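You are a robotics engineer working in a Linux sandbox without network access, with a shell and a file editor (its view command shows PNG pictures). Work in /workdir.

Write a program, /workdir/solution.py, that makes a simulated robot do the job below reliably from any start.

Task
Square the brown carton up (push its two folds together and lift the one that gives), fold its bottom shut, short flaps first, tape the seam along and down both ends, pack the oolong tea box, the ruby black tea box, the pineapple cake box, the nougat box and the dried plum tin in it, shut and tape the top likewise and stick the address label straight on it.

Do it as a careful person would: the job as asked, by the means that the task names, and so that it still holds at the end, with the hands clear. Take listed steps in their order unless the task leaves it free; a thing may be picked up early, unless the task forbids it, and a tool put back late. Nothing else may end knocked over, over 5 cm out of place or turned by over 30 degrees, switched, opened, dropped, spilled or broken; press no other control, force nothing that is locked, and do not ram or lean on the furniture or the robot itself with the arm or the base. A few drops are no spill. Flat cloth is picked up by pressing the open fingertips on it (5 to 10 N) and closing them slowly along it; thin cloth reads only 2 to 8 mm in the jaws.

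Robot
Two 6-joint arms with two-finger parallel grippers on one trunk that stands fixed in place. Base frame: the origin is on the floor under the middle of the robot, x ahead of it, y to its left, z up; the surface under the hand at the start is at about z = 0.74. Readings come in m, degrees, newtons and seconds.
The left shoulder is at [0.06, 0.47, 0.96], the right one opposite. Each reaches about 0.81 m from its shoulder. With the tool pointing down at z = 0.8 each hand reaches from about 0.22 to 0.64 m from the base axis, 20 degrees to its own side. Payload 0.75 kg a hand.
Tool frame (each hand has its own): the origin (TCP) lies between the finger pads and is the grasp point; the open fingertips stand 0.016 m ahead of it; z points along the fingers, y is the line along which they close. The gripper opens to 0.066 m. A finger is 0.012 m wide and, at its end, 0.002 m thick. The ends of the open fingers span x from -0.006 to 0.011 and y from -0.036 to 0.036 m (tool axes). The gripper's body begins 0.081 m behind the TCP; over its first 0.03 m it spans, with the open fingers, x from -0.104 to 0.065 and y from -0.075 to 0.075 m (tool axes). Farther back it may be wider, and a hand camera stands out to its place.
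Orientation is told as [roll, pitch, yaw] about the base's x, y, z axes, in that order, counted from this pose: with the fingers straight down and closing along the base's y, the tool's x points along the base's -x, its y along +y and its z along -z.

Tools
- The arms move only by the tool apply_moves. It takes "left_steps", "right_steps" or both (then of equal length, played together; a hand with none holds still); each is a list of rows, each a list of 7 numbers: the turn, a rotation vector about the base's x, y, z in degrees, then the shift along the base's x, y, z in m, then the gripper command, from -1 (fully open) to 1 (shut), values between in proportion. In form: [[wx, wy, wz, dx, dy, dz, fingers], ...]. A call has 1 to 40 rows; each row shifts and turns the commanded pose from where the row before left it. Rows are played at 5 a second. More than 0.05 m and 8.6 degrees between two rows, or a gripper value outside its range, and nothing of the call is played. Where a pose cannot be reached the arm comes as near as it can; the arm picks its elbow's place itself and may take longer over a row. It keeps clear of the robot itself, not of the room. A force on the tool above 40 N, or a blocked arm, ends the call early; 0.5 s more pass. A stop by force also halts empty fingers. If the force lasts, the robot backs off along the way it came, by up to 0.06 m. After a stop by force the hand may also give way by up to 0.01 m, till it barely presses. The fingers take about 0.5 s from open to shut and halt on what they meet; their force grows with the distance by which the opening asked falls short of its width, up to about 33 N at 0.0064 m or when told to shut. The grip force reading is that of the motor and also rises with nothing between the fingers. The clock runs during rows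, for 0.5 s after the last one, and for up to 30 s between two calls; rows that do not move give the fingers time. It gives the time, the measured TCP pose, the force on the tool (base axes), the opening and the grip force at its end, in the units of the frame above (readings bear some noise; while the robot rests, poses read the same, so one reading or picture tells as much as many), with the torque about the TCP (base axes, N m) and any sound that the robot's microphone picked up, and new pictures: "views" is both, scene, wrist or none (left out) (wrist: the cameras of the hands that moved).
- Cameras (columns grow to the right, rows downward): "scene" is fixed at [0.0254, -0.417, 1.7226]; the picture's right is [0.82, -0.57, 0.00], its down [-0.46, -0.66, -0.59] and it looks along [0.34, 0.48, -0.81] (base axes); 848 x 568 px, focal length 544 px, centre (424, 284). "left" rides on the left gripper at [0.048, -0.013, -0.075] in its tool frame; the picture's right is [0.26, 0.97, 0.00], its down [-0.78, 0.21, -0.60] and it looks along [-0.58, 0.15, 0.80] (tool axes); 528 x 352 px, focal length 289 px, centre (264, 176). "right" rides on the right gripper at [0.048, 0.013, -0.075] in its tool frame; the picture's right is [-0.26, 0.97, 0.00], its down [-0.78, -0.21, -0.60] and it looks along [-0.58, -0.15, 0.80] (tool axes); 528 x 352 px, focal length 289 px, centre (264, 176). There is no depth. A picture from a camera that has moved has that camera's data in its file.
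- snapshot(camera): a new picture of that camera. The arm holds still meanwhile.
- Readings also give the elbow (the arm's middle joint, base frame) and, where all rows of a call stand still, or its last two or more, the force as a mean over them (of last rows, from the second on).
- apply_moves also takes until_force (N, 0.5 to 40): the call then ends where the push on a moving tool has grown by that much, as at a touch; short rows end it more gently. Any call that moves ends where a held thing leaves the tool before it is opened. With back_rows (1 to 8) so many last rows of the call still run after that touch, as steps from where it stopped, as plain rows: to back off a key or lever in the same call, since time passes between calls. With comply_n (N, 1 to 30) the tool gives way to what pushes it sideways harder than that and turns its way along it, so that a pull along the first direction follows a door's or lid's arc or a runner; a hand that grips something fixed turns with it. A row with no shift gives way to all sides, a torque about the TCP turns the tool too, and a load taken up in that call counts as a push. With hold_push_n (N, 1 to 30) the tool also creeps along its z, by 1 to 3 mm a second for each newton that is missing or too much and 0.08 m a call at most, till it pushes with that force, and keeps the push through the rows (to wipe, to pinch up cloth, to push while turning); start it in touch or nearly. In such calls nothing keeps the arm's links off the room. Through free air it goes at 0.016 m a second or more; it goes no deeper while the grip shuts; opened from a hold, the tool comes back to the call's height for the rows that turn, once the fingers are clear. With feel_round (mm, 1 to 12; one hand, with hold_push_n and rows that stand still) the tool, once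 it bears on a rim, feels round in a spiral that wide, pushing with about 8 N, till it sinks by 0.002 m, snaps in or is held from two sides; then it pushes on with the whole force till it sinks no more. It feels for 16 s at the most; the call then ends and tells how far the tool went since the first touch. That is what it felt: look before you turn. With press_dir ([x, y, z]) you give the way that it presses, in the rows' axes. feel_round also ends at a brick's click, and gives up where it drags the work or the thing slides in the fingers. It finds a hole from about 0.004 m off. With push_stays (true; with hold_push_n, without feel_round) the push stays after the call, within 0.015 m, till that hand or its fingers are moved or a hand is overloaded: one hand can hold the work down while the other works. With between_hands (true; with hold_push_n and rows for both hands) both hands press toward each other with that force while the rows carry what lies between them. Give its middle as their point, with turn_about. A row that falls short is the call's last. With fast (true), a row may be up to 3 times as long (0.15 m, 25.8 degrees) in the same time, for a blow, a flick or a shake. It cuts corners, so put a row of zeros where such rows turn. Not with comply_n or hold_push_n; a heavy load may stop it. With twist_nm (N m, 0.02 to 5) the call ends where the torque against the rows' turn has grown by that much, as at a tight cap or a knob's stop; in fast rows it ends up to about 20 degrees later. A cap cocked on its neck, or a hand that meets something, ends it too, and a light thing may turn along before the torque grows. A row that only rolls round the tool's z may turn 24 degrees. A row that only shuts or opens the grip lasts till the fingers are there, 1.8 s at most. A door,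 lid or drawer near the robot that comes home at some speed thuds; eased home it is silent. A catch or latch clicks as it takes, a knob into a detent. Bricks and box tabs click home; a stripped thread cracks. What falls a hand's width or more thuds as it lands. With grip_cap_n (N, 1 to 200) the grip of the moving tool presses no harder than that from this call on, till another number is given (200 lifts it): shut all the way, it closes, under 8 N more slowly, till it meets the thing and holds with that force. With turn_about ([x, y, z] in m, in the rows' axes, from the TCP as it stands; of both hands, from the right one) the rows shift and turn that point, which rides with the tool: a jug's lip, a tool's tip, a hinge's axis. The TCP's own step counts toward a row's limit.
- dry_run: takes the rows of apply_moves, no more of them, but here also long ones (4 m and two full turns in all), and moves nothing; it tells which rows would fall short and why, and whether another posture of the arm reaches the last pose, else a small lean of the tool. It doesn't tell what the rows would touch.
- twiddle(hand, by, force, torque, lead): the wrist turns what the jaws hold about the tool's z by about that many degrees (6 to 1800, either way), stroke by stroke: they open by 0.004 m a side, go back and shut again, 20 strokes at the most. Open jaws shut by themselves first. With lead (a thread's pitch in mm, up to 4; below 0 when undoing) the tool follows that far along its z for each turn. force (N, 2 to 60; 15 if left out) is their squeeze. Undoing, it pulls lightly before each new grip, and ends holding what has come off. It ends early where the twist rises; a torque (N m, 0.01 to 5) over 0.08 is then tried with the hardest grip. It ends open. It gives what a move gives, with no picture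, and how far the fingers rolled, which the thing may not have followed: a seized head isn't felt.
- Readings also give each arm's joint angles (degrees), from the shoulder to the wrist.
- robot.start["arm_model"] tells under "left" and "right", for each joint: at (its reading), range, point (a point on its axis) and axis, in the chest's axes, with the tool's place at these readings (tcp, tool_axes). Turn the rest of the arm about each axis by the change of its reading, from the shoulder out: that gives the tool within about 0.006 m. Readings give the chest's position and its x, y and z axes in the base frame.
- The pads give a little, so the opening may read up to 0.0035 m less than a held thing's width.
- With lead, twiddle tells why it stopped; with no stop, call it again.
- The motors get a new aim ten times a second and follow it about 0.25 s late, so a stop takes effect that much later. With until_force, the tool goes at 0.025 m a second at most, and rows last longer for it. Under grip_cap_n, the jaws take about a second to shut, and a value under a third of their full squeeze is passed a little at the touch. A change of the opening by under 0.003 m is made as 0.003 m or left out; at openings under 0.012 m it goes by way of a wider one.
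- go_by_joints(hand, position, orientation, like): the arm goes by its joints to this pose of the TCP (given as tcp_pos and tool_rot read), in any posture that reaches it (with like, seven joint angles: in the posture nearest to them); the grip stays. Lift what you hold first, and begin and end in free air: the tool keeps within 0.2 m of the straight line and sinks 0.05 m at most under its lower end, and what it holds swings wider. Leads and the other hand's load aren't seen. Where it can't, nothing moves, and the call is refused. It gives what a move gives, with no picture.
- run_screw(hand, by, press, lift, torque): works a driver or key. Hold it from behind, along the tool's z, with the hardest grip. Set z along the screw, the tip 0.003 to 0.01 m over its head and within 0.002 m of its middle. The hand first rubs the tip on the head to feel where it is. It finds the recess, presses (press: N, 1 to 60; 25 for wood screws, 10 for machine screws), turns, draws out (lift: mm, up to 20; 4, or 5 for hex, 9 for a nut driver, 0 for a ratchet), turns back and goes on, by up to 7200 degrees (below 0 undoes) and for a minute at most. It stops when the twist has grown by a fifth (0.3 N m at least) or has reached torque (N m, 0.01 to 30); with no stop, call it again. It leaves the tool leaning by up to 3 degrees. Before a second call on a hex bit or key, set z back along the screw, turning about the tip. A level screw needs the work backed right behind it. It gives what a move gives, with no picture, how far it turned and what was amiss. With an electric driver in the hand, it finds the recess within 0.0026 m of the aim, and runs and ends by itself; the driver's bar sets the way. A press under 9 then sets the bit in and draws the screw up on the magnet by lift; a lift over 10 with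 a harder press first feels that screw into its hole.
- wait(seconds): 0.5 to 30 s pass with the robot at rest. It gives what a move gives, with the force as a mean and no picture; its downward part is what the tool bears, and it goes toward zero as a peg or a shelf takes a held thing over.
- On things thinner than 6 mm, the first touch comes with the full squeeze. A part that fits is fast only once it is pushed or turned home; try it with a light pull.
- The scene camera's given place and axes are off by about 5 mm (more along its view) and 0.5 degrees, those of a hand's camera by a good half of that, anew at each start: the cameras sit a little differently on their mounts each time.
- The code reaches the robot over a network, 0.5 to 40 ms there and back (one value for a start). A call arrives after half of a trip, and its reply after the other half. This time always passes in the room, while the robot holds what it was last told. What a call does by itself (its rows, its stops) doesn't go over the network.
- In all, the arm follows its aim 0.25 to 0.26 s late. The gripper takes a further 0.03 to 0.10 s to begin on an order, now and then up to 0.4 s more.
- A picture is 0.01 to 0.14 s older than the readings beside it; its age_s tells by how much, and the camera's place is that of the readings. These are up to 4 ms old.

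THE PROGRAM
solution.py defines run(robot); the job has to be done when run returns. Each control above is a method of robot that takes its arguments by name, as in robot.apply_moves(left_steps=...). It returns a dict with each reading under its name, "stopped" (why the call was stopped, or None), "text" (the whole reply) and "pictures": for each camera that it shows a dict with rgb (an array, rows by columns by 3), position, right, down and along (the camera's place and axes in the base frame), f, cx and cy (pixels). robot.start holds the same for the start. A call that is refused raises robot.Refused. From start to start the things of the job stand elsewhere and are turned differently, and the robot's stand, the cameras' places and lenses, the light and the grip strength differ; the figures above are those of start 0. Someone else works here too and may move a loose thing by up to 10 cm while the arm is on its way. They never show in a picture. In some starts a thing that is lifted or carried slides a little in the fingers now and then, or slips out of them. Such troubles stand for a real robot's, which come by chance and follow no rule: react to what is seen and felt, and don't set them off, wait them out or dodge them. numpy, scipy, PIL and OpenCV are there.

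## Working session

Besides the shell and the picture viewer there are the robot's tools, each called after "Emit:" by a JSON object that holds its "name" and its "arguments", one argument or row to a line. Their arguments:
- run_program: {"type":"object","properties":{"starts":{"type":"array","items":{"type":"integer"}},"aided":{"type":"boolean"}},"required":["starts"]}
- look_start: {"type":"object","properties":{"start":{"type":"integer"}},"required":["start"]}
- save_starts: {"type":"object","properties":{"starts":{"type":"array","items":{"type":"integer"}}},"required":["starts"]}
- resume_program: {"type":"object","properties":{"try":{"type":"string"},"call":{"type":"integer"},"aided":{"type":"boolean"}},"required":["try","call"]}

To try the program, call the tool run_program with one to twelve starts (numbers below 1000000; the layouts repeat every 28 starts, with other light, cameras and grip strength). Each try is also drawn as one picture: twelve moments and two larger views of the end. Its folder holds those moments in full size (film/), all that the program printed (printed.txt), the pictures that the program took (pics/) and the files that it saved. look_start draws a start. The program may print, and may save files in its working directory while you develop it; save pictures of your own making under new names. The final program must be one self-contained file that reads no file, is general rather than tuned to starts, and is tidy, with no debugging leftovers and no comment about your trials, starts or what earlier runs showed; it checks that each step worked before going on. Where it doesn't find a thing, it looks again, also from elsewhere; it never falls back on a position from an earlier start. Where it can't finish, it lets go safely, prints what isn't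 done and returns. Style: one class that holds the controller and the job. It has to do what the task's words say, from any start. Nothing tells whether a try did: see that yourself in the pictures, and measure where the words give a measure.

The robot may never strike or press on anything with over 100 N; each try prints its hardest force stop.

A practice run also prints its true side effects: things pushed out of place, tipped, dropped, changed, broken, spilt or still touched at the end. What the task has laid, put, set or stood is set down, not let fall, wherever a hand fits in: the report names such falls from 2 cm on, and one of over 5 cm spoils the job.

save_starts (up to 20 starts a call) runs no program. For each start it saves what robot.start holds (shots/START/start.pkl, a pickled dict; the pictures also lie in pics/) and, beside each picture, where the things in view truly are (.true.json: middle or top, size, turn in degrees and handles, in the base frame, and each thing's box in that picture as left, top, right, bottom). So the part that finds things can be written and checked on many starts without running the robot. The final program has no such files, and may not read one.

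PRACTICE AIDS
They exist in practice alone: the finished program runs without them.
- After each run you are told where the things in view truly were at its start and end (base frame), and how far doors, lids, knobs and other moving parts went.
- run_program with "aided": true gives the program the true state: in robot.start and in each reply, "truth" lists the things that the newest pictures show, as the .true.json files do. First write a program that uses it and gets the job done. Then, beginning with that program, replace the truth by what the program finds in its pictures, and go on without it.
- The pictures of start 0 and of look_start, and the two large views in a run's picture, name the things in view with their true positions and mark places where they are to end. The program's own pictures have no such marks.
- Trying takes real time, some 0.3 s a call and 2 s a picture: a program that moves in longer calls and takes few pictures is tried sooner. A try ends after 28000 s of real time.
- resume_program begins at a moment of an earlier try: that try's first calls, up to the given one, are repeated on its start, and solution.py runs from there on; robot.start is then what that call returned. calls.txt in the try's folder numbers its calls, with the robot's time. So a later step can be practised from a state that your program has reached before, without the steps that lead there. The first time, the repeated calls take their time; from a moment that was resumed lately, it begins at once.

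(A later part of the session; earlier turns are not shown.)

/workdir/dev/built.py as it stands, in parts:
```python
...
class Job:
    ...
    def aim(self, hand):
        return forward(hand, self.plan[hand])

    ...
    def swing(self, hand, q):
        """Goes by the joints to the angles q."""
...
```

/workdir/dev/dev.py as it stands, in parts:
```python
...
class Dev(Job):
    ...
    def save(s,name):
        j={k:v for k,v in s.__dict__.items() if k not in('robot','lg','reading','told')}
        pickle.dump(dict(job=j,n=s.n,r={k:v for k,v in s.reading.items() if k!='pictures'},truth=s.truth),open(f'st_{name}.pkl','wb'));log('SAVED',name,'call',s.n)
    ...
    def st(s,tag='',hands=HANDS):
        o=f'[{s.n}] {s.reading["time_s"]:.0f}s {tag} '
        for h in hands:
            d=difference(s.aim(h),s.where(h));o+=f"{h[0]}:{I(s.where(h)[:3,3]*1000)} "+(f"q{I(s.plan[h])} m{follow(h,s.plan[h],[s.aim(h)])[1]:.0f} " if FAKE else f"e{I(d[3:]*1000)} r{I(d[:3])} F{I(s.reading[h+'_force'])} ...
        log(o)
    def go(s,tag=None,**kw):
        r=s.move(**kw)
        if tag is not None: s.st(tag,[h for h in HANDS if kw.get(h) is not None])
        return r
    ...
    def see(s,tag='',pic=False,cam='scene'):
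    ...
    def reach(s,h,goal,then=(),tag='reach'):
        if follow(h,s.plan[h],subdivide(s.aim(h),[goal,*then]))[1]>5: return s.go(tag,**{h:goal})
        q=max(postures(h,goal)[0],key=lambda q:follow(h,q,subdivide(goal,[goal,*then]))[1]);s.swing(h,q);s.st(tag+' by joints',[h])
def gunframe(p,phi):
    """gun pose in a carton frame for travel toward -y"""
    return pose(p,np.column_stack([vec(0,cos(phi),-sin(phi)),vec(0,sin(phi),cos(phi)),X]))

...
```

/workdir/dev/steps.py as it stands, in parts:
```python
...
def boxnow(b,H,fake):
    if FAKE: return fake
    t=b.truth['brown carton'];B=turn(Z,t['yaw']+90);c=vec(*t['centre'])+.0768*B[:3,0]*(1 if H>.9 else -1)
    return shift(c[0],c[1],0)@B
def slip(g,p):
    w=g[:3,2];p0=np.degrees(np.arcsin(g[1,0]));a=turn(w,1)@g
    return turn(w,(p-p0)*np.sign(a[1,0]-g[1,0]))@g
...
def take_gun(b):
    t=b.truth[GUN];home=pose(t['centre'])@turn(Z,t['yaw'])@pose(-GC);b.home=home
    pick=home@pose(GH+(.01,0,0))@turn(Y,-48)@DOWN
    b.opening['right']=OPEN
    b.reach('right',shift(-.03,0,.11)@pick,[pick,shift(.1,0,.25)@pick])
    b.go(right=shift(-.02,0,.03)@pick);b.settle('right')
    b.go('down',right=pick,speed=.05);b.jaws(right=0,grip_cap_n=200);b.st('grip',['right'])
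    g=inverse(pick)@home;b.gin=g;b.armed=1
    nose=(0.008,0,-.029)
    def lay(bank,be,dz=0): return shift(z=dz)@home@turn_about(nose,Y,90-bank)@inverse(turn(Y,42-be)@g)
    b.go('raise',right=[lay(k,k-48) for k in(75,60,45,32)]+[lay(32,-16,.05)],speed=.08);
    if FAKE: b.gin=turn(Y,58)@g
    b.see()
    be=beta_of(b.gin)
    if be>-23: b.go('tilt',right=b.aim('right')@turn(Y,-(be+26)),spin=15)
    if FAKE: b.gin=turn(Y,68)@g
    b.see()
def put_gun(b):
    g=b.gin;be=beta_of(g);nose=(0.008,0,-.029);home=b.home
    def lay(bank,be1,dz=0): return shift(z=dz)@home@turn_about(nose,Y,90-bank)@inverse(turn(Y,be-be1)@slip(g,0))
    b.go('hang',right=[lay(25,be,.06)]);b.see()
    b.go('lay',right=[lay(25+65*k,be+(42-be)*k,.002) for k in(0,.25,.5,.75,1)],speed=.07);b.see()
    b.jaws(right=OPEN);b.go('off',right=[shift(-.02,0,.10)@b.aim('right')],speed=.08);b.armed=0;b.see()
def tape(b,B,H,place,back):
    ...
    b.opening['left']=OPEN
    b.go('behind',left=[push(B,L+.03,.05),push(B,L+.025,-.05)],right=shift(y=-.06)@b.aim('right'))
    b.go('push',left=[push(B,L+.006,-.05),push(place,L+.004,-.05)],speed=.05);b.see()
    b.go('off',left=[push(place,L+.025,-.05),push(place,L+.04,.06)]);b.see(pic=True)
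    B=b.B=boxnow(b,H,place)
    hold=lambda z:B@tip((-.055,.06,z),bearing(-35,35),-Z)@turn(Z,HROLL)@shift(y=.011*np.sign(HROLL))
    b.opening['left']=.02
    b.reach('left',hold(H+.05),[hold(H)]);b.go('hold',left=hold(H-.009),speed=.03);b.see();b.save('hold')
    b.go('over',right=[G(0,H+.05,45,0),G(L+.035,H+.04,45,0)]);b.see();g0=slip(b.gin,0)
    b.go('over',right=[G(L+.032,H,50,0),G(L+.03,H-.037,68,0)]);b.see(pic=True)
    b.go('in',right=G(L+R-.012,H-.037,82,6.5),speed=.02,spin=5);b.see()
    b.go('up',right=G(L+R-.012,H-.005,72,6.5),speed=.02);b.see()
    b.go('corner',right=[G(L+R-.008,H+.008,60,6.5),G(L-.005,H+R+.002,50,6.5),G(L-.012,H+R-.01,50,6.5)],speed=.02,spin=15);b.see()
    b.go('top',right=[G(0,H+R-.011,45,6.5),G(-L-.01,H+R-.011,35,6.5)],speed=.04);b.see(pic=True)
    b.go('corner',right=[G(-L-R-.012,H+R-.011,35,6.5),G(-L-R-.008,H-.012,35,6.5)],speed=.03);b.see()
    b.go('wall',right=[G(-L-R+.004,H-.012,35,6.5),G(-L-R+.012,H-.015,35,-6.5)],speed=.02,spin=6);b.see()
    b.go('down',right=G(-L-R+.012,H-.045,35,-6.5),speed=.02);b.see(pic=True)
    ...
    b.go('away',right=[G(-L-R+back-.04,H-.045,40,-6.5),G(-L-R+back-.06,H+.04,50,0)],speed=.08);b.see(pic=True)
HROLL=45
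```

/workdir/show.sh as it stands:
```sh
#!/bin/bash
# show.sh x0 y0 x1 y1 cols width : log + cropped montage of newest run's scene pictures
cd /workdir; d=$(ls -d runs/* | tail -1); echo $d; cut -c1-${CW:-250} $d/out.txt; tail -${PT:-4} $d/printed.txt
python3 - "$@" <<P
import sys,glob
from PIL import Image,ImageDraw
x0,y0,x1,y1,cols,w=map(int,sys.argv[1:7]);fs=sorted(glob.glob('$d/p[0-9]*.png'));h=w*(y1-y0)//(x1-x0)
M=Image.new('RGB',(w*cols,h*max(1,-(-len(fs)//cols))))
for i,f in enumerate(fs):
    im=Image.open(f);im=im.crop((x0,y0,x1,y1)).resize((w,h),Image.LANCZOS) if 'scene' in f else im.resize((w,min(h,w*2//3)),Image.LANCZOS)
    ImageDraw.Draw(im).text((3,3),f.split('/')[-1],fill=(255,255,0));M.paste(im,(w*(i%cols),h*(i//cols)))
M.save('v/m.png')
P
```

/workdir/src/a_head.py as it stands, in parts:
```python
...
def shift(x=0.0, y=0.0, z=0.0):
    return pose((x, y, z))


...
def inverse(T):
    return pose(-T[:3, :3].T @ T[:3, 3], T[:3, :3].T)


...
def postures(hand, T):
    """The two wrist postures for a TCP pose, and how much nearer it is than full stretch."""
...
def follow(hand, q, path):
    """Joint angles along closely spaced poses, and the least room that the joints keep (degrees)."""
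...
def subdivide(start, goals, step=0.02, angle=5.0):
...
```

```bash
cd /workdir && python3 - <<'E'
import re
s=open('dev/steps.py').read()
s=s.replace("b.reach('right',shift(-.03,0,.11)@pick,[pick,shift(.1,0,.25)@pick])","up=shift(-.03,0,.11)@pick;b.swing('right',postures('right',up)[0][0]);b.st('above',['right'])")
open('dev/steps.py','w').write(s)
E
python3 dev/fake.py 049_start0 419 2>&1 | tail -42 | grep -v "^\[4[2-5]"
```

```text
SAVED closed call 455
[461] 672s down r:(409,-238,771) q(46,30,134,-132,36,164) m11 
[462] 672s grip r:(409,-238,771) q(46,30,134,-132,36,164) m11 
[463] 672s raise r:(539,-216,1027) q(34,12,98,-38,30,51) m58 
[465] 672s tilt r:(534,-214,1020) q(36,11,106,-70,23,83) m59 
SAVED armed call 466
[467] 672s over r:(337,-66,1084) q(57,-3,102,-8,35,73) m73 
[469] 672s tack r:(332,-163,1043) q(47,-14,123,6,26,55) m55 
[471] 672s snap r:(326,-306,1101) q(16,-33,125,31,52,17) m53 
[473] 672s lift l:(346,114,937) q(-31,15,122,-90,50,130) m45 
[475] 672s behind l:(353,189,808) q(-21,28,129,-91,51,151) m24 r:(327,-364,1101) q(-2,-35,126,40,64,-1) m52 
[476] 672s push l:(346,-24,812) q(-49,40,101,-102,33,131) m30 
[478] 672s off l:(346,18,938) q(-46,22,107,-81,35,109) m48 
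[480] 672s reach l:(310,-62,922) q(-79,31,91,73,36,-53) m39 
[481] 672s hold l:(310,-64,861) q(-79,37,93,84,35,-67) m33 
SAVED hold call 482
[483] 672s over r:(342,-129,1073) q(47,-12,116,14,26,49) m62 
[485] 672s over r:(341,-52,1034) q(61,8,92,-17,50,73) m62 
[487] 672s in r:(340,-28,1041) q(66,24,66,-23,79,68) m46 
[489] 672s up r:(339,-73,1079) q(62,10,81,-19,68,69) m58 
[491] 672s corner r:(340,-165,1049) q(47,-12,117,2,34,54) m61 
[493] 672s top r:(345,-435,1005) q(-27,-20,138,59,69,-42) m40 
[495] 672s corner r:(341,-442,986) q(-29,-18,139,59,69,-46) m39 
[497] 672s wall r:(340,-423,984) q(-30,-12,143,70,75,-51) m35 
[499] 672s down r:(341,-424,953) q(-30,-7,145,72,72,-59) m33 
[501] 672s cut r:(344,-352,1017) q(2,-28,138,48,48,-15) m40 
[503] 672s back r:(340,-421,968) q(-28,-13,144,68,69,-53) m34 
[504] 672s lift l:(274,243,976) q(-68,-28,151,77,27,-51) m27 
[505] 672s push r:(344,-281,971) q(11,-17,148,90,41,-46) m30 
[507] 672s away r:(340,-309,1088) q(13,-30,127,37,51,7) m51 
SAVED taped call 508
[509] 672s hang r:(565,-207,1030) q(33,15,92,-38,30,49) m55 
[511] 672s lay r:(402,-241,769) q(46,29,134,-132,35,163) m12 
[514] 672s off r:(387,-233,883) q(49,8,137,-101,28,130) m41 
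SAVED home call 515
```

Emit:
{"name": "resume_program", "arguments": {
  "try": "049_start0",
  "call": 419,
  "aided": true
}}

```text
start 0: the program crashed; ended at 758 s after 55 calls; force stops 0; side effects: parcel gun is still touched; picture: runs/052_start0/film.png
truly, at the start (base frame, m): brown carton middle [0.47, 0.155, 0.742], turned -90.0 degrees; oolong tea box middle [0.555, 0.452, 0.766], turned -92.0 degrees; brown carton inside top [0.425, 0.155, 0.818], turned -90.0 degrees; ruby black tea box middle [0.551, 0.358, 0.766], turned -92.0 degrees; pineapple cake box middle [0.442, 0.456, 0.764], turned -92.0 degrees; nougat box middle [0.438, 0.362, 0.764], turned -92.0 degrees; dried plum tin middle [0.343, 0.413, 0.766], turned -92.0 degrees; address label middle [0.419, -0.387, 0.815], turned -91.0 degrees; label feeder middle [0.445, -0.388, 0.777], turned -91.0 degrees; white parts board middle [0.455, 0.409, 0.743], turned -92.0 degrees; brown carton left bottom flap middle [0.385, 0.19, 0.748], turned to 0.0 degrees (shut 90.0, open 0.0); brown carton front bottom flap middle [0.381, 0.155, 0.742], turned to 0.0 degrees (shut 90.0, open 0.0); brown carton left wall middle [0.47, 0.19, 0.748], turned to 2.0 degrees (shut 90.0, open 0.0); red tape gun middle [0.492, -0.218, 0.769], turned 3.0 degrees; brown carton left top flap middle [0.555, 0.19, 0.748], turned to 0.0 degrees (shut 90.0, open 0.0); brown carton front top flap middle [0.559, 0.155, 0.742], turned to 0.0 degrees (shut 90.0, open 0.0)
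truly, at the end (base frame, m): address label middle [0.419, -0.387, 0.815], turned -91.0 degrees; brown carton left top flap middle [0.343, -0.065, 0.839], turned to 90.0 degrees (shut 90.0, open 0.0); red tape gun middle [0.35, -0.302, 1.042], turned 91.0 degrees; brown carton left wall middle [0.342, -0.027, 0.792], turned to 89.9 degrees (shut 90.0, open 0.0); brown carton back top flap middle [0.306, -0.14, 0.843], turned to 90.3 degrees (shut 90.0, open 0.0); brown carton front top flap middle [0.383, -0.138, 0.843], turned to 90.3 degrees (shut 90.0, open 0.0); brown carton back wall middle [0.268, -0.14, 0.792], turned to 90.1 degrees (shut 90.0, open 0.0); brown carton right top flap middle [0.346, -0.213, 0.839], turned to 90.0 degrees (shut 90.0, open 0.0); brown carton right wall middle [0.346, -0.251, 0.792], turned to 89.9 degrees (shut 90.0, open 0.0); label feeder middle [0.445, -0.388, 0.777], turned -91.0 degrees; white parts board middle [0.455, 0.409, 0.743], turned -92.0 degrees
truly, parts that move: brown carton left bottom flap turns from 90 (shut) to 0 (open) degrees: 0 at the start, 0 to 89.8 on the way, 89.7 at the end; brown carton front bottom flap turns from 90 (shut) to 0 (open) degrees: 0 at the start, 0 to 90.1 on the way, 90 at the end; brown carton left wall turns from 90 (shut) to 0 (open) degrees: 2 at the start, 2 to 89.9 on the way, 89.9 at the end; brown carton left top flap turns from 90 (shut) to 0 (open) degrees: 0 at the start, -55.4 to 134 on the way, 90 at the end; brown carton front top flap turns from 90 (shut) to 0 (open) degrees: 0 at the start, -56.3 to 90.3 on the way, 90.3 at the end; brown carton right top flap turns from 90 (shut) to 0 (open) degrees: -53.8 at the start, -53.8 to 134.1 on the way, 90 at the end;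 brown carton right wall turns from 90 (shut) to 0 (open) degrees: 89.9 at the start, 89.9 to 89.9 on the way, 89.9 at the end; brown carton back top flap turns from 90 (shut) to 0 (open) degrees: -56.7 at the start, -56.7 to 90.8 on the way, 90.3 at the end
Traceback (most recent call last):
  File "solution.py", line 7, in run
    tape(b,B,H,shift(B[0,3],-.145,0),.14);b.save('taped');put_gun(b);b.save('home')
    ~~~~^^^^^^^^^^^^^^^^^^^^^^^^^^^^^^^^^
  File "/workdir/dev/steps.py", line 146, in tape
    b.reach('left',hold(H+.05),[hold(H)]);b.go('hold',left=hold(H-.009),speed=.03);b.see();b.save('hold')
    ~~~~~~~^^^^^^^^^^^^^^^^^^^^^^^^^^^^^^
  File "/workdir/dev/dev.py", line 77, in reach
    if follow(h,s.plan[h],subdivide(s.aim(h),[goal,*then]))[1]>5: return s.go(tag,**{h:goal})
                                                                         ~~~~^^^^^^^^^^^^^^^^
  File "/workdir/dev/dev.py", line 37, in go
    r=s.move(**kw)
  File "/workdir/dev/built.py", line 238, in move
    raise Trouble(f"the {hand} hand cannot reach")
built.Trouble: the left hand cannot reach
```

```bash
cd /workdir && ./show.sh 200 100 700 450 3 500 | tail -70
```

```text
runs/052_start0
       carton(417,40,792,-92,90) Ktf=-57 ftf=-56 lbf=90 ltf=-55 rtf=-54 
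[421] 676s reach l:(352,249,970) e(2,0,0) r(0,0,0) F(-3,1,-1) w0 
[422] 680s reach by joints r:(331,-163,955) e(-4,0,-15) r(-1,2,1) F(1,2,-2) w0 
[423] 682s out l:(351,250,870) e(2,1,-1) r(0,0,0) F(1,0,2) w0 r:(331,-163,868) e(-4,1,-3) r(0,0,0) F(2,-1,2) w0 
[425] 689s short l:(346,117,822) e(0,-6,8) r(-1,-1,0) F(-2,-4,13) w0 r:(343,-35,819) e(4,2,5) r(1,0,-1) F(1,3,8) w0 
       fbf=90 ltf=134 rtf=134 
[427] 690s rise l:(345,119,917) e(0,2,2) r(0,0,0) F(1,0,-4) w0 r:(340,-37,840) e(1,1,2) r(0,0,0) F(0,1,4) w0 
       ltf=73 rtf=109 
[429] 692s above l:(378,62,921) e(-1,1,1) r(0,0,0) F(-4,5,-2) w66 
[430] 694s wedge l:(379,42,835) e(1,-1,0) r(0,0,0) F(-4,6,0) w66 
       ltf=108 
[432] 696s leave r:(340,-120,919) e(3,0,0) r(0,0,0) F(4,3,-2) w0 
       rtf=97 
[434] 698s reach by joints r:(170,-107,955) e(0,-1,0) r(0,0,0) F(1,4,0) w0 
[435] 700s front r:(173,-17,876) e(0,0,1) r(0,0,0) F(1,-3,2) w20 
[437] 704s front r:(274,-18,902) e(-4,2,1) r(0,0,0) F(-4,-4,3) w20 
       Ktf=28 
[439] 706s flat r:(300,-17,866) e(-1,4,12) r(1,-1,0) F(-5,-7,11) w19 
       Ktf=91 
[441] 708s unwedge l:(377,42,965) e(-1,-1,0) r(0,0,0) F(1,0,-3) w66 
       carton(416,47,792,-90,90) ltf=90 rtf=90 tin(305,128,766,0,0) nougat(302,46,761,177,0) tea(388,108,766,1,0) 
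[443] 712s reach l:(517,131,979) e(1,1,0) r(0,0,0) F(-8,2,0) w40 
[444] 714s back l:(518,130,870) e(2,1,1) r(0,0,0) F(2,0,1) w40 
[446] 718s back l:(422,114,899) e(4,1,3) r(0,-1,0) F(9,-3,-2) w39 
       ftf=29 tin(303,128,766,1,0) 
[448] 720s back l:(396,112,868) e(5,-2,12) r(-1,-1,0) F(5,-2,4) w40 
       ftf=84 
[450] 721s slide l:(349,111,863) e(7,-5,12) r(-2,-1,0) F(-2,1,11) w40 
       ftf=90 
[452] 724s free r:(295,-170,963) e(-1,1,-3) r(0,0,0) F(3,4,-1) w20 
SAVED closed call 453
[454] 726s above r:(376,-239,879) e(0,1,0) r(0,0,0) F(-2,-4,1) w20 
[456] 728s down r:(407,-239,769) e(0,1,0) r(0,0,0) F(-2,-2,2) w66 
[457] 730s grip r:(408,-239,768) e(2,0,-1) r(0,0,0) F(-4,-2,2) w22 
[458] 734s raise r:(537,-217,991) e(-1,-1,-11) r(-1,1,0) F(-1,0,-6) w22 
       GUN (268,-74,786) phi=86 bank=24 skew=-14 | b=-22 p=-0.6 in(75,-29,220)
[460] 735s tilt r:(537,-217,990) e(-1,-1,-12) r(-1,1,0) F(6,4,-4) w22 
       GUN (278,-71,790) phi=85 bank=27 skew=-12 | b=-23 p=0.1 in(78,-27,219)
SAVED armed call 461
[462] 739s over r:(325,-76,1072) e(-3,0,-8) r(-1,1,0) F(1,0,-2) w22 
       GUN (-12,-4,869) phi=52 bank=-2 skew=0 | b=-24 p=-1.1 in(83,-36,217)
  [464] !! heard: rip, rip, rip
[464] 743s tack r:(332,-163,1045) e(-1,1,4) r(1,0,-1) F(3,3,3) w22 
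       GUN (4,-73,855) phi=46 bank=0 skew=1 | b=-23 p=2.4 in(81,-22,219)
  [466] !! heard: rip, snap
[466] 747s snap r:(334,-310,1098) e(-1,-1,-5) r(-1,0,0) F(1,1,-7) w22 
       GUN (4,-238,897) phi=52 bank=-0 skew=0 | b=-23 p=-1.0 in(76,-36,219)
[468] 749s lift l:(343,114,920) e(0,-2,-1) r(0,0,0) F(0,0,-3) w40 
       GUN (4,-238,898) phi=52 bank=-0 skew=0 | b=-23 p=-1.0 in(76,-36,219)
[470] 752s behind l:(338,195,808) e(2,-2,2) r(0,0,0) F(-4,1,2) w66 r:(334,-373,1100) e(-1,-3,-3) r(-1,0,0) F(-3,2,-7) w22 
[471] 757s push l:(341,-15,806) e(1,0,0) r(0,0,0) F(-4,5,2) w66 
       carton(421,-138,792,-89,90) tin(309,-58,766,1,0) nougat(307,-139,760,178,0) tea(392,-77,766,1,0) GUN (4,-301,900) phi=52 bank=0 skew=-0 | b=-23 p=-1.0 in(76,-35,218)
[473] 758s off l:(340,18,916) e(1,-2,0) r(0,0,0) F(-2,0,-3) w66 
       GUN (5,-301,900) phi=52 bank=-0 skew=0 | b=-23 p=-1.0 in(76,-35,219)
    r=s.move(**kw)
  File "/workdir/dev/built.py", line 238, in move
    raise Trouble(f"the {hand} hand cannot reach")
built.Trouble: the left hand cannot reach
```

View /workdir/v/m.png

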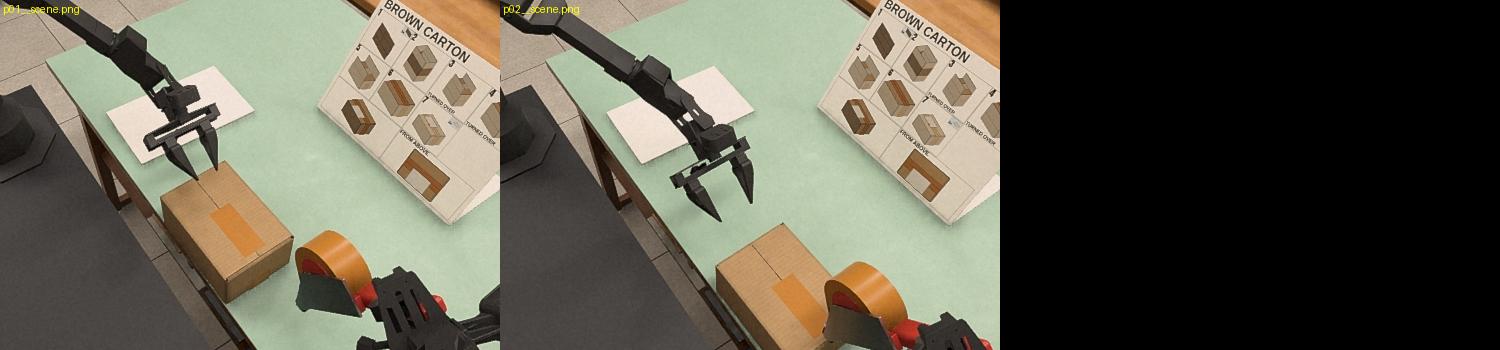

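```bash
cd /workdir && python3 - <<'E'
s=open('dev/dev.py').read()
s=s.replace("""        if follow(h,s.plan[h],subdivide(s.aim(h),[goal,*then]))[1]>5: return s.go(tag,**{h:goal})
""","""        qs,room=follow(h,s.plan[h],subdivide(s.aim(h),[goal,*then]))
        if room>5 and min(abs(q[4]) for q in qs[:len(subdivide(s.aim(h),[goal]))])>10: return s.go(tag,**{h:goal})
""")
open('dev/dev.py','w').write(s)
E
cat > solution.py <<'E'
import sys; sys.path.insert(0,'/workdir/dev')
from steps import *
def run(robot):
    b=Dev(robot,'052_start0/st_armed');b.see();H=.845
    B=boxnow(b,H,shift(.34,.047,0))
    tape(b,B,H,shift(B[0,3],-.145,0),.14);b.save('taped');put_gun(b);b.save('home')
E
python3 dev/fake.py 052_start0 461 2>&1 | tail -30
```

```text
[463] 735s over r:(327,-76,1049) q(56,-4,102,0,38,66) m74 
[465] 735s tack r:(327,-170,1015) q(45,-15,122,15,30,45) m56 
[467] 735s snap r:(328,-313,1080) q(13,-32,122,34,59,13) m56 
[469] 735s lift l:(350,110,946) q(-32,15,122,-90,50,130) m45 
[471] 735s behind l:(348,191,817) q(-21,27,131,-95,50,153) m22 r:(332,-373,1073) q(-5,-33,123,41,70,-2) m55 
[472] 735s push l:(345,-23,819) q(-49,40,101,-102,33,131) m30 
[474] 735s off l:(348,15,949) q(-46,21,107,-82,35,109) m49 
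[476] 735s reach by joints l:(283,-79,922) q(-79,31,91,73,36,-53) m39 
[477] 735s hold l:(281,-76,856) q(-79,37,93,84,35,-67) m33 
SAVED hold call 478
[479] 735s over r:(331,-139,1044) q(47,-15,117,17,31,47) m61 
[481] 735s over r:(329,-61,1008) q(61,6,92,-13,53,73) m64 
[483] 735s in r:(328,-36,1017) q(66,23,65,-21,83,70) m43 
[485] 735s up r:(327,-82,1053) q(62,9,81,-17,71,69) m55 
[487] 735s corner r:(328,-175,1021) q(47,-15,118,5,38,53) m60 
[489] 735s top r:(331,-447,972) q(-30,-21,138,55,74,-39) m40 
[491] 735s corner r:(330,-453,955) q(-32,-18,138,55,73,-43) m40 
[493] 735s wall r:(329,-434,953) q(-33,-13,142,65,78,-49) m36 
[495] 735s down r:(329,-435,922) q(-33,-8,144,66,75,-56) m34 
[497] 735s cut r:(332,-362,989) q(-1,-30,138,45,54,-12) m40 
[499] 735s back r:(333,-435,941) q(-31,-13,143,63,73,-49) m35 
[500] 735s lift l:(254,227,977) q(-68,-28,151,77,28,-51) m27 
[501] 735s push r:(334,-291,942) q(8,-19,148,83,44,-38) m30 
[503] 735s away r:(328,-320,1059) q(11,-32,126,36,57,9) m52 
SAVED taped call 504
[505] 735s hang r:(554,-218,1000) q(34,13,93,-34,34,48) m57 
[507] 735s lay r:(405,-241,729) q(45,32,136,-138,38,171) m4 
[510] 735s off r:(381,-245,835) q(48,9,140,-110,28,142) m33 
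SAVED home call 511
```

Emit:
{"name": "resume_program", "arguments": {
  "try": "052_start0",
  "call": 461,
  "aided": true
}}

```text
start 0: the program ran to its end; ended at 826 s after 50 calls; force stops 0; side effects: none; picture: runs/053_start0/film.png
truly, at the start (base frame, m): brown carton middle [0.47, 0.155, 0.742], turned -90.0 degrees; oolong tea box middle [0.555, 0.452, 0.766], turned -92.0 degrees; brown carton inside top [0.425, 0.155, 0.818], turned -90.0 degrees; ruby black tea box middle [0.551, 0.358, 0.766], turned -92.0 degrees; pineapple cake box middle [0.442, 0.456, 0.764], turned -92.0 degrees; nougat box middle [0.438, 0.362, 0.764], turned -92.0 degrees; dried plum tin middle [0.343, 0.413, 0.766], turned -92.0 degrees; address label middle [0.419, -0.387, 0.815], turned -91.0 degrees; label feeder middle [0.445, -0.388, 0.777], turned -91.0 degrees; white parts board middle [0.455, 0.409, 0.743], turned -92.0 degrees; brown carton left bottom flap middle [0.385, 0.19, 0.748], turned to 0.0 degrees (shut 90.0, open 0.0); brown carton front bottom flap middle [0.381, 0.155, 0.742], turned to 0.0 degrees (shut 90.0, open 0.0); brown carton left wall middle [0.47, 0.19, 0.748], turned to 2.0 degrees (shut 90.0, open 0.0); red tape gun middle [0.492, -0.218, 0.769], turned 3.0 degrees; brown carton left top flap middle [0.555, 0.19, 0.748], turned to 0.0 degrees (shut 90.0, open 0.0); brown carton front top flap middle [0.559, 0.155, 0.742], turned to 0.0 degrees (shut 90.0, open 0.0)
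truly, at the end (base frame, m): address label middle [0.419, -0.387, 0.815], turned -91.0 degrees; brown carton right wall middle [0.343, -0.113, 0.792], turned to 89.9 degrees (shut 90.0, open 0.0); red tape gun middle [0.479, -0.207, 0.769], turned 11.0 degrees; brown carton right top flap middle [0.343, -0.075, 0.839], turned to 90.0 degrees (shut 90.0, open 0.0); label feeder middle [0.445, -0.388, 0.777], turned -91.0 degrees; brown carton left top flap middle [0.343, 0.072, 0.839], turned to 90.0 degrees (shut 90.0, open 0.0); brown carton front top flap middle [0.382, -0.001, 0.843], turned to 90.2 degrees (shut 90.0, open 0.0); brown carton back top flap middle [0.305, -0.001, 0.843], turned to 90.3 degrees (shut 90.0, open 0.0); brown carton back wall middle [0.266, -0.002, 0.792], turned to 90.1 degrees (shut 90.0, open 0.0); white parts board middle [0.455, 0.409, 0.743], turned -92.0 degrees
truly, parts that move: brown carton left bottom flap turns from 90 (shut) to 0 (open) degrees: 0 at the start, 0 to 89.8 on the way, 89.7 at the end; brown carton front bottom flap turns from 90 (shut) to 0 (open) degrees: 0 at the start, 0 to 90.1 on the way, 90 at the end; brown carton left wall turns from 90 (shut) to 0 (open) degrees: 2 at the start, 2 to 89.9 on the way, 89.9 at the end; brown carton left top flap turns from 90 (shut) to 0 (open) degrees: 0 at the start, -55.4 to 134 on the way, 90 at the end; brown carton front top flap turns from 90 (shut) to 0 (open) degrees: 0 at the start, -56.3 to 90.3 on the way, 90.2 at the end; brown carton right top flap turns from 90 (shut) to 0 (open) degrees: -53.8 at the start, -53.8 to 134.1 on the way, 90 at the end; brown carton right wall turns from 90 (shut) to 0 (open) degrees: 89.9 at the start, 89.9 to 89.9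 on the way, 89.9 at the end; brown carton back top flap turns from 90 (shut) to 0 (open) degrees: -56.7 at the start, -56.7 to 90.8 on the way, 90.3 at the end
```

```bash
cd /workdir && ./show.sh 250 150 750 550 4 420 | tail -56
```

```text
       GUN (4,-70,855) phi=46 bank=1 skew=-0 | b=-32 p=2.4 in(112,-22,206)
  [467] !! heard: snap
[467] 747s snap r:(332,-310,1097) e(-1,0,-7) r(-1,1,0) F(0,1,-7) w22 
       GUN (2,-240,893) phi=53 bank=0 skew=-1 | b=-32 p=-1.3 in(109,-36,205)
[469] 749s lift l:(343,114,920) e(0,-2,-1) r(0,0,0) F(-1,0,-3) w40 
       GUN (3,-239,894) phi=52 bank=-0 skew=0 | b=-32 p=-1.1 in(109,-36,206)
[471] 752s behind l:(338,195,808) e(2,-1,2) r(0,0,0) F(-3,1,2) w66 r:(332,-372,1100) e(-1,-2,-4) r(-1,0,1) F(-3,2,-6) w22 
[472] 757s push l:(341,-15,806) e(1,1,-1) r(0,0,0) F(-4,6,2) w66 
       carton(422,-137,792,-89,90) tin(308,-57,766,1,0) nougat(308,-139,760,178,0) tea(392,-76,766,2,0) GUN (4,-301,898) phi=52 bank=-0 skew=0 | b=-32 p=-1.5 in(108,-37,205)
[474] 758s off l:(340,19,917) e(1,-2,1) r(0,0,0) F(0,0,-3) w66 
       GUN (4,-300,900) phi=52 bank=-0 skew=0 | b=-32 p=-1.0 in(108,-36,205)
[476] 762s reach by joints l:(288,-68,912) e(1,1,0) r(0,0,0) F(-1,6,1) w66 
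[477] 765s hold l:(286,-72,869) e(-1,-3,16) r(-1,-1,-1) F(-4,8,13) w19 
       GUN (2,-115,900) phi=52 bank=1 skew=-1 | b=-32 p=-1.1 in(108,-36,206)
SAVED hold call 478
[479] 768s over r:(332,-134,1066) e(0,-1,-6) r(-2,0,0) F(-3,-4,-5) w22 
       GUN (0,138,872) phi=48 bank=-0 skew=0 | b=-32 p=-1.4 in(113,-37,204)
[481] 770s over r:(331,-57,1029) e(0,-3,-7) r(-1,0,0) F(-1,-5,-6) w22 
       GUN (-2,131,799) phi=70 bank=0 skew=-0 | b=-32 p=-1.5 in(113,-36,203)
  [483] !! heard: rip
[483] 774s in r:(324,-20,1039) e(-6,6,-5) r(2,1,-1) F(-2,-1,-6) w23 
       GUN (-3,122,803) phi=81 bank=1 skew=-2 | b=-31 p=5.1 in(109,-10,210)
  [485] !! heard: rip, rip
[485] 778s up r:(326,-61,1064) e(-5,6,-8) r(2,1,-1) F(2,12,-3) w23 
       GUN (-6,122,832) phi=72 bank=0 skew=-0 | b=-31 p=5.3 in(111,-9,209)
  [487] !! heard: rip
[487] 784s corner r:(332,-160,1053) e(-1,4,7) r(2,1,-1) F(2,6,3) w23 
       GUN (3,109,855) phi=49 bank=1 skew=-0 | b=-32 p=5.5 in(112,-10,209)
  [489] !! heard: rip, rip, rip, rip, rip
[489] 791s top r:(341,-436,1006) e(3,-1,0) r(-1,0,0) F(-2,1,-5) w23 
       tin(309,-59,766,1,0) GUN (12,-161,812) phi=47 bank=0 skew=2 | b=-31 p=-5.1 in(105,-52,207)
  [491] !! heard: snap
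[491] 793s corner r:(337,-447,988) e(-1,-2,-4) r(-1,0,1) F(0,-2,-1) w23 
       GUN (3,-172,794) phi=47 bank=-1 skew=1 | b=-31 p=-4.9 in(106,-52,207)
  [493] !! heard: rip
[493] 797s wall r:(337,-432,983) e(0,-7,-7) r(-3,-1,1) F(0,-9,-2) w23 
       GUN (9,-127,813) phi=38 bank=1 skew=0 | b=-32 p=-6.2 in(106,-57,206)
  [495] !! heard: rip, snap, rip
[495] 799s down r:(340,-434,955) e(3,-9,-4) r(-2,-2,0) F(0,-10,-1) w23 
       GUN (14,-128,788) phi=37 bank=1 skew=1 | b=-32 p=-6.5 in(106,-58,205)
  [497] !! heard: snap
[497] 802s cut r:(340,-360,1012) e(4,-9,-3) r(-3,-1,1) F(1,-8,-4) w23 
       GUN (13,-135,792) phi=61 bank=2 skew=-1 | b=-32 p=-7.0 in(106,-59,204)
[499] 804s back r:(336,-425,970) e(-2,-2,-4) r(-1,0,1) F(1,-2,-2) w23 
[500] 808s lift l:(258,231,972) e(0,-1,-2) r(0,0,0) F(1,-4,0) w20 
[501] 811s push r:(336,-285,968) e(1,-2,-5) r(-1,0,1) F(-4,-5,-4) w23 
       carton(420,-1,792,-90,90) tin(309,80,766,0,0) nougat(306,-1,760,177,0) tea(392,60,766,0,0) GUN (4,12,791) phi=41 bank=-0 skew=0 | b=-32 p=-5.7 in(109,-55,205)
[503] 814s away r:(337,-312,1076) e(1,-2,-8) r(-1,1,0) F(1,0,-6) w23 
       GUN (3,-71,862) phi=57 bank=-1 skew=1 | b=-31 p=-6.0 in(107,-55,205)
SAVED taped call 504
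[505] 817s hang r:(545,-217,1020) e(0,-1,-6) r(0,1,0) F(-4,-3,-4) w22 
       GUN (289,-99,801) phi=88 bank=17 skew=-12 | b=-38 p=-0.6 in(131,-29,196)
[507] 822s lay r:(402,-241,763) e(6,2,8) r(1,-1,0) F(-4,-5,14) w22 
       GUN (283,-96,783) phi=-29 bank=84 skew=4 | b=46 p=1.0 in(-162,-27,159)
[510] 826s off r:(377,-245,855) e(1,-2,0) r(0,0,0) F(2,3,-3) w66 
SAVED home call 511
```

View /workdir/v/m.png

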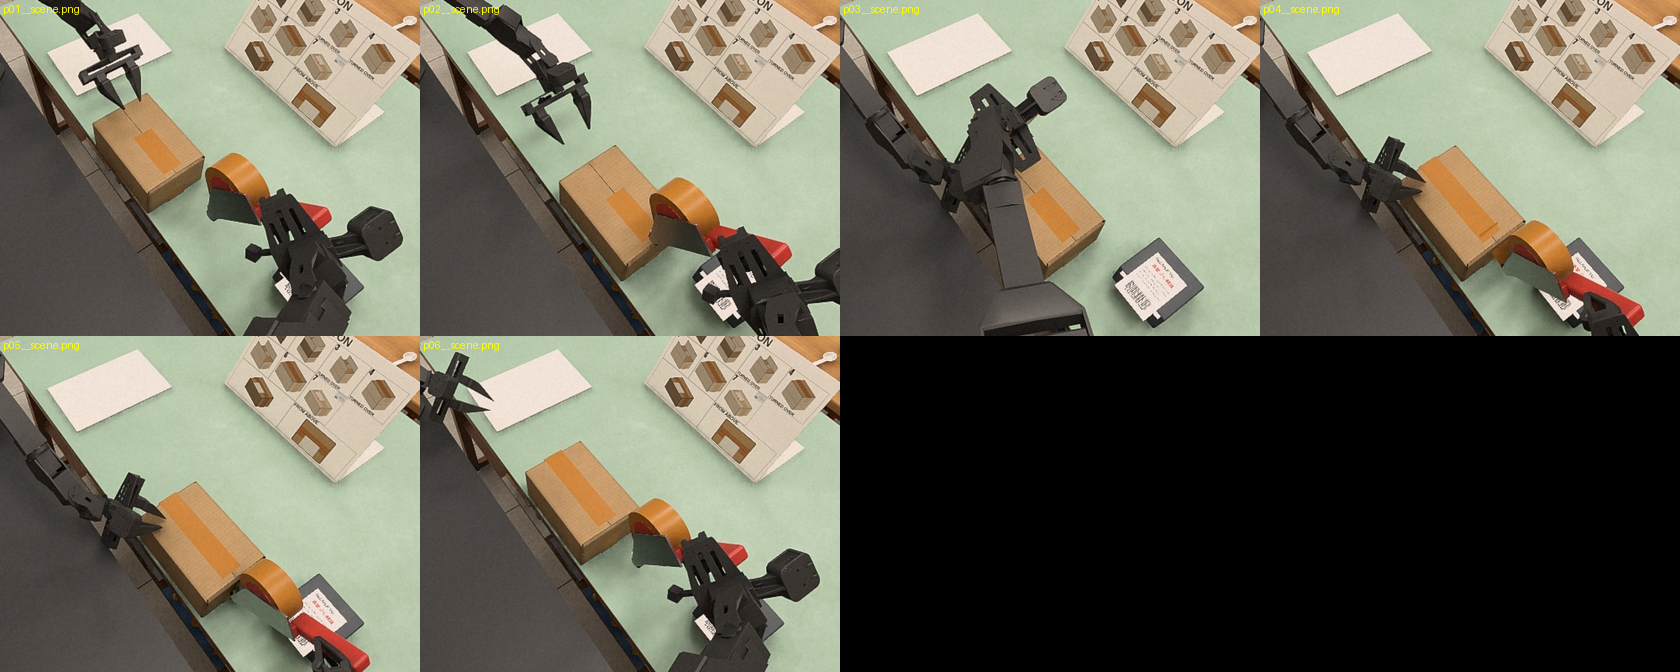

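```bash
cd /workdir && sed -n 28,80p runs/042_start0/out.txt | cut -c1-170; grep -n "top\|corner\|wall\|down\|cut" runs/042_start0/solution.py | cut -c1-200; sed -n 1,12p runs/053_start0/out.txt | cut -c1-200
```

```text
SAVED pushed call 255
[257] 417s reach by joints l:(317,-81,977) e(0,-1,-1) r(0,0,0) F(-1,6,0) w0 
[258] 420s hold l:(317,-84,939) e(0,-3,17) r(-2,-1,-1) F(1,-3,12) w0 
       GUN (3,-227,982) phi=50 bank=1 skew=1 | b=-26 p=-0.4 in(93,-34,222)
SAVED hold call 259
[260] 425s over r:(372,-68,1114) e(-2,0,-3) r(0,0,0) F(-4,-5,-7) w22 
       GUN (-1,139,878) phi=69 bank=1 skew=-1 | b=-26 p=-1.0 in(97,-33,221)
  [262] !! heard: rip
[262] 430s in r:(368,-32,1125) e(-6,8,0) r(2,0,0) F(-3,-4,-10) w23 
       GUN (-5,124,880) phi=81 bank=1 skew=-2 | b=-25 p=5.3 in(96,-7,225)
  [264] !! heard: rip, rip
[264] 433s up r:(368,-73,1148) e(-6,8,-4) r(1,1,0) F(5,12,0) w23 
       GUN (-9,124,908) phi=72 bank=0 skew=-1 | b=-25 p=5.6 in(98,-7,225)
[266] 439s corner r:(370,-171,1140) e(-2,2,3) r(1,0,0) F(4,4,2) w22 
       GUN (0,106,930) phi=51 bank=1 skew=-1 | b=-26 p=4.1 in(98,-14,225)
  [268] !! heard: rip
[268] 440s press r:(368,-178,1137) e(-4,2,12) r(3,-1,-1) F(3,3,6) w22 
       GUN (-1,103,930) phi=50 bank=1 skew=-0 | b=-26 p=3.7 in(100,-16,224)
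  [270] !! heard: rip, rip, rip
[270] 444s top r:(366,-295,1122) e(-4,3,11) r(3,-1,-1) F(3,3,4) w22 
       GUN (2,6,930) phi=44 bank=1 skew=-0 | b=-26 p=4.7 in(98,-12,225)
  [272] !! heard: rip, rip, rip
[272] 448s top r:(365,-454,1087) e(-2,-1,4) r(0,-1,0) F(-2,2,-6) w22 
       GUN (5,-155,892) phi=45 bank=-0 skew=1 | b=-26 p=-3.8 in(94,-49,223)
SAVED top call 273
[274] 450s corner r:(365,-463,1072) e(-1,0,2) r(0,-1,0) F(0,-1,-3) w22 
       GUN (5,-166,875) phi=46 bank=-0 skew=1 | b=-26 p=-4.3 in(93,-50,223)
  [276] !! heard: rip
[276] 454s wall r:(365,-448,1068) e(-2,-5,1) r(-1,-2,0) F(1,-4,-2) w23 
       carton(318,-146,866,-84,90) GUN (7,-120,899) phi=36 bank=-0 skew=1 | b=-26 p=-6.4 in(94,-59,220)
[278] 456s down r:(366,-449,1039) e(-2,-5,2) r(0,-2,0) F(1,-4,-1) w23 
       carton(321,-146,866,-83,90) GUN (5,-118,872) phi=35 bank=-0 skew=1 | b=-26 p=-6.6 in(95,-59,220)
SAVED down call 279
  [280] !! heard: snap
[280] 458s phi48 r:(367,-408,1074) e(-1,-4,0) r(-1,-2,0) F(0,-4,-6) w23 
       GUN (7,-120,871) phi=48 bank=1 skew=1 | b=-26 p=-6.4 in(93,-58,221)
[282] 459s phi56 r:(368,-380,1092) e(-1,-5,1) r(-1,-2,0) F(1,-5,-5) w23 
       GUN (8,-124,870) phi=57 bank=1 skew=1 | b=-26 p=-6.6 in(94,-58,221)
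[284] 461s phi64 r:(370,-350,1105) e(1,-7,1) r(-2,-2,1) F(-4,-7,-5) w23 
       GUN (8,-128,871) phi=66 bank=1 skew=1 | b=-26 p=-6.7 in(94,-58,220)
[286] 463s back r:(367,-441,1053) e(-1,-1,1) r(0,-1,0) F(0,1,-2) w23 
[287] 465s lift l:(287,-31,981) e(0,-1,-1) r(0,0,0) F(3,-4,-2) w0 
[288] 469s push r:(369,-311,1052) e(0,-1,0) r(0,-1,0) F(-1,-1,-5) w23 
       carton(320,-14,866,-92,90) GUN (1,6,872) phi=40 bank=-1 skew=1 | b=-26 p=-6.4 in(96,-58,220)
[290] 472s away r:(364,-443,1078) e(-3,-3,1) r(0,-1,0) F(-3,3,-5) w23 
       GUN (2,-126,898) phi=40 bank=-0 skew=0 | b=-26 p=-6.2 in(94,-57,221)
SAVED free call 291
32:    b.go('corner',right=[G(L+R-.008,H+.008,60,6.5),G(L-.005,H+R+.002,50,6.5)],speed=.02,spin=15);b.see()
34:    b.go('top',right=G(0,H+R-.011,45,6.5),speed=.04);b.see(pic=True)
35:    b.go('top',right=G(-L-.01,H+R-.011,35,6.5),speed=.04);b.see();b.save('top')
36:    b.go('corner',right=[G(-L-R-.012,H+R-.011,35,6.5),G(-L-R-.008,H-.012,35,6.5)],speed=.03);b.see()
37:    b.go('wall',right=[G(-L-R+.004,H-.012,35,6.5),G(-L-R+.012,H-.015,35,-6.5)],speed=.02,spin=6);b.see()
38:    b.go('down',right=G(-L-R+.012,H-.045,35,-6.5),speed=.02);b.see(pic=True);b.save('down')
       carton(416,48,792,-89,90) Ktf=90 ftf=90 lbf=90 ltf=90 rtf=90 GUN (246,-80,774) phi=88 bank=18 skew=-10 | b=-32 p=-0.5 in(112,-29,204)
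[463] 739s over r:(324,-78,1070) e(-3,0,-9) r(-2,0,0) F(-1,0,-2) w22 
       GUN (-7,-7,866) phi=53 bank=0 skew=-1 | b=-33 p=-1.0 in(115,-35,203)
  [465] !! heard: rip, rip, rip
[465] 743s tack r:(330,-163,1045) e(0,2,4) r(2,0,-1) F(2,4,2) w22 
       GUN (4,-70,855) phi=46 bank=1 skew=-0 | b=-32 p=2.4 in(112,-22,206)
  [467] !! heard: snap
[467] 747s snap r:(332,-310,1097) e(-1,0,-7) r(-1,1,0) F(0,1,-7) w22 
       GUN (2,-240,893) phi=53 bank=0 skew=-1 | b=-32 p=-1.3 in(109,-36,205)
[469] 749s lift l:(343,114,920) e(0,-2,-1) r(0,0,0) F(-1,0,-3) w40 
       GUN (3,-239,894) phi=52 bank=-0 skew=0 | b=-32 p=-1.1 in(109,-36,206)
[471] 752s behind l:(338,195,808) e(2,-1,2) r(0,0,0) F(-3,1,2) w66 r:(332,-372,1100) e(-1,-2,-4) r(-1,0,1) F(-3,2,-6) w22 
```

```bash
cd /workdir && python3 - <<'E'
from PIL import Image
import glob
fs=sorted(glob.glob('runs/053_start0/p0[4-6]*.png'))
M=Image.new('RGB',(1500,500))
for i,f in enumerate(fs):
    M.paste(Image.open(f).crop((400,280,620,500)).resize((500,500),Image.LANCZOS),(500*i,0))
M.save('v/m.png')
E
```

```text
(no output)
```

View /workdir/v/m.png

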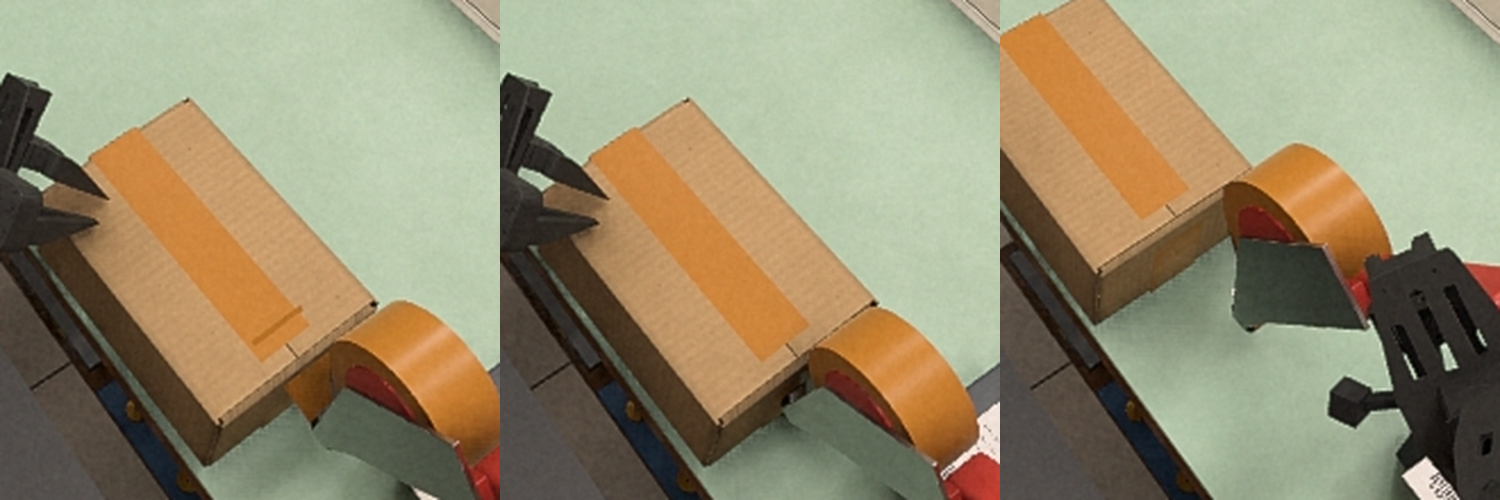

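```bash
cd /workdir && python3 - <<'E'
s=open('dev/steps.py').read()
a=s.index("    b.go('over',right=[G(0,H+.05,45,0)");e=s.index("HROLL=45")
s=s[:a]+"""    strip(b,H,back)
def strip(b,H,back):
    R=.012;g0=slip(b.gin,0)
    G=lambda y,z,phi,p:b.B@gunframe((0,y,z),phi)@inverse(slip(g0,p))
    b.go('over',right=[G(0,H+.05,45,0),G(L+.035,H+.04,45,0)]);b.see();g0=slip(b.gin,0)
    b.go('over',right=[G(L+.032,H,50,0),G(L+.03,H-.037,68,0)]);b.see()
    b.go('in',right=G(L+R-.012,H-.037,82,6.5),speed=.02,spin=5);b.see()
    b.go('up',right=G(L+R-.012,H-.005,72,6.5),speed=.02);b.see()
    b.go('corner',right=[G(L+R-.008,H+.008,60,6.5),G(L-.005,H+R+.002,50,6.5),G(L-.012,H+R-.01,50,6.5)],speed=.02,spin=15);b.see()
    b.go('top',right=[G(0,H+R-.012,45,6.5),G(-L+.012,H+R-.012,38,6.5)],speed=.04);b.see()
    b.go('ease',right=G(-L+.010,H+R+.006,38,0),speed=.03,spin=8);b.see(pic=True)
    b.go('corner',right=[G(-L-R-.008,H+R+.006,35,0),G(-L-R-.006,H-.008,35,0)],speed=.03);b.see(pic=True)
    b.go('wall',right=[G(-L-R+.012,H-.012,35,-6.5)],speed=.02,spin=6);b.see(pic=True)
    b.go('down',right=G(-L-R+.012,H-.042,35,-6.5),speed=.02);b.see(pic=True)
    b.go('cut',right=G(-L-R+.010,H-.042,58,-6.5),spin=10);b.see()
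    b.go('back',right=G(-L-R-.02,H-.042,40,-3),spin=15);b.see(pic=True)
    b.go('lift',left=[shift(-.03,.05,.06)@b.aim('left'),shift(-.03,.3,.12)@b.aim('left')])
    b.go('push',right=G(-L-R+back,H-.045,40,-6.5),speed=.05);b.see()
    b.go('away',right=[G(-L-R+back-.04,H-.045,40,-6.5),G(-L-R+back-.06,H+.04,50,0)],speed=.08);b.see(pic=True)
"""+s[e:]
open('dev/steps.py','w').write(s)
E
cat > solution.py <<'E'
import sys; sys.path.insert(0,'/workdir/dev')
from steps import *
def run(robot):
    b=Dev(robot,'053_start0/st_hold');b.see();H=.845
    strip(b,H,.14);b.save('taped');put_gun(b);b.save('home')
E
```

```text
(no output)
```

Emit:
{"name": "resume_program", "arguments": {
  "try": "053_start0",
  "call": 478,
  "aided": true
}}

```text
start 0: the program ran to its end; ended at 827 s after 37 calls; force stops 0; side effects: none; picture: runs/054_start0/film.png
truly, at the start (base frame, m): brown carton middle [0.47, 0.155, 0.742], turned -90.0 degrees; oolong tea box middle [0.555, 0.452, 0.766], turned -92.0 degrees; brown carton inside top [0.425, 0.155, 0.818], turned -90.0 degrees; ruby black tea box middle [0.551, 0.358, 0.766], turned -92.0 degrees; pineapple cake box middle [0.442, 0.456, 0.764], turned -92.0 degrees; nougat box middle [0.438, 0.362, 0.764], turned -92.0 degrees; dried plum tin middle [0.343, 0.413, 0.766], turned -92.0 degrees; address label middle [0.419, -0.387, 0.815], turned -91.0 degrees; label feeder middle [0.445, -0.388, 0.777], turned -91.0 degrees; white parts board middle [0.455, 0.409, 0.743], turned -92.0 degrees; brown carton left bottom flap middle [0.385, 0.19, 0.748], turned to 0.0 degrees (shut 90.0, open 0.0); brown carton front bottom flap middle [0.381, 0.155, 0.742], turned to 0.0 degrees (shut 90.0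, open 0.0); brown carton left wall middle [0.47, 0.19, 0.748], turned to 2.0 degrees (shut 90.0, open 0.0); red tape gun middle [0.492, -0.218, 0.769], turned 3.0 degrees; brown carton left top flap middle [0.555, 0.19, 0.748], turned to 0.0 degrees (shut 90.0, open 0.0); brown carton front top flap middle [0.559, 0.155, 0.742], turned to 0.0 degrees (shut 90.0, open 0.0)
truly, at the end (base frame, m): address label middle [0.419, -0.387, 0.815], turned -91.0 degrees; brown carton right wall middle [0.339, -0.114, 0.792], turned to 89.9 degrees (shut 90.0, open 0.0); red tape gun middle [0.483, -0.207, 0.769], turned 11.0 degrees; brown carton right top flap middle [0.339, -0.076, 0.839], turned to 90.0 degrees (shut 90.0, open 0.0); label feeder middle [0.445, -0.388, 0.777], turned -91.0 degrees; brown carton left top flap middle [0.339, 0.072, 0.839], turned to 90.0 degrees (shut 90.0, open 0.0); brown carton left wall middle [0.339, 0.11, 0.792], turned to 89.9 degrees (shut 90.0, open 0.0); brown carton front top flap middle [0.378, -0.002, 0.843], turned to 90.2 degrees (shut 90.0, open 0.0); brown carton back top flap middle [0.3, -0.002, 0.843], turned to 90.3 degrees (shut 90.0, open 0.0); brown carton back wall middle [0.262, -0.002, 0.792], turned to 90.1 degrees (shut 90.0, open 0.0); white parts board middle [0.455, 0.409, 0.743], turned -92.0 degrees
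truly, parts that move: brown carton left bottom flap turns from 90 (shut) to 0 (open) degrees: 0 at the start, 0 to 0 on the way, 0 at the end; brown carton front bottom flap turns from 90 (shut) to 0 (open) degrees: 0 at the start, 0 to 0 on the way, 0 at the end; brown carton left wall turns from 90 (shut) to 0 (open) degrees: 2 at the start, 2 to 89.9 on the way, 89.9 at the end; brown carton left top flap turns from 90 (shut) to 0 (open) degrees: 0 at the start, 0 to 90 on the way, 90 at the end; brown carton front top flap turns from 90 (shut) to 0 (open) degrees: 0 at the start, 0 to 90.3 on the way, 90.2 at the end; brown carton back top flap turns from 90 (shut) to 0 (open) degrees: 90.3 at the start, 90.3 to 90.3 on the way, 90.3 at the end; brown carton back wall turns from 90 (shut) to 0 (open) degrees: 90.1 at the start, 90.1 to 90.1 on the way, 90.1 at the end; brown carton right top flap turns from 90 (shut) to 0 (open) degrees: 90 at the start, 90 to 90 on the way, 90 at the end
```

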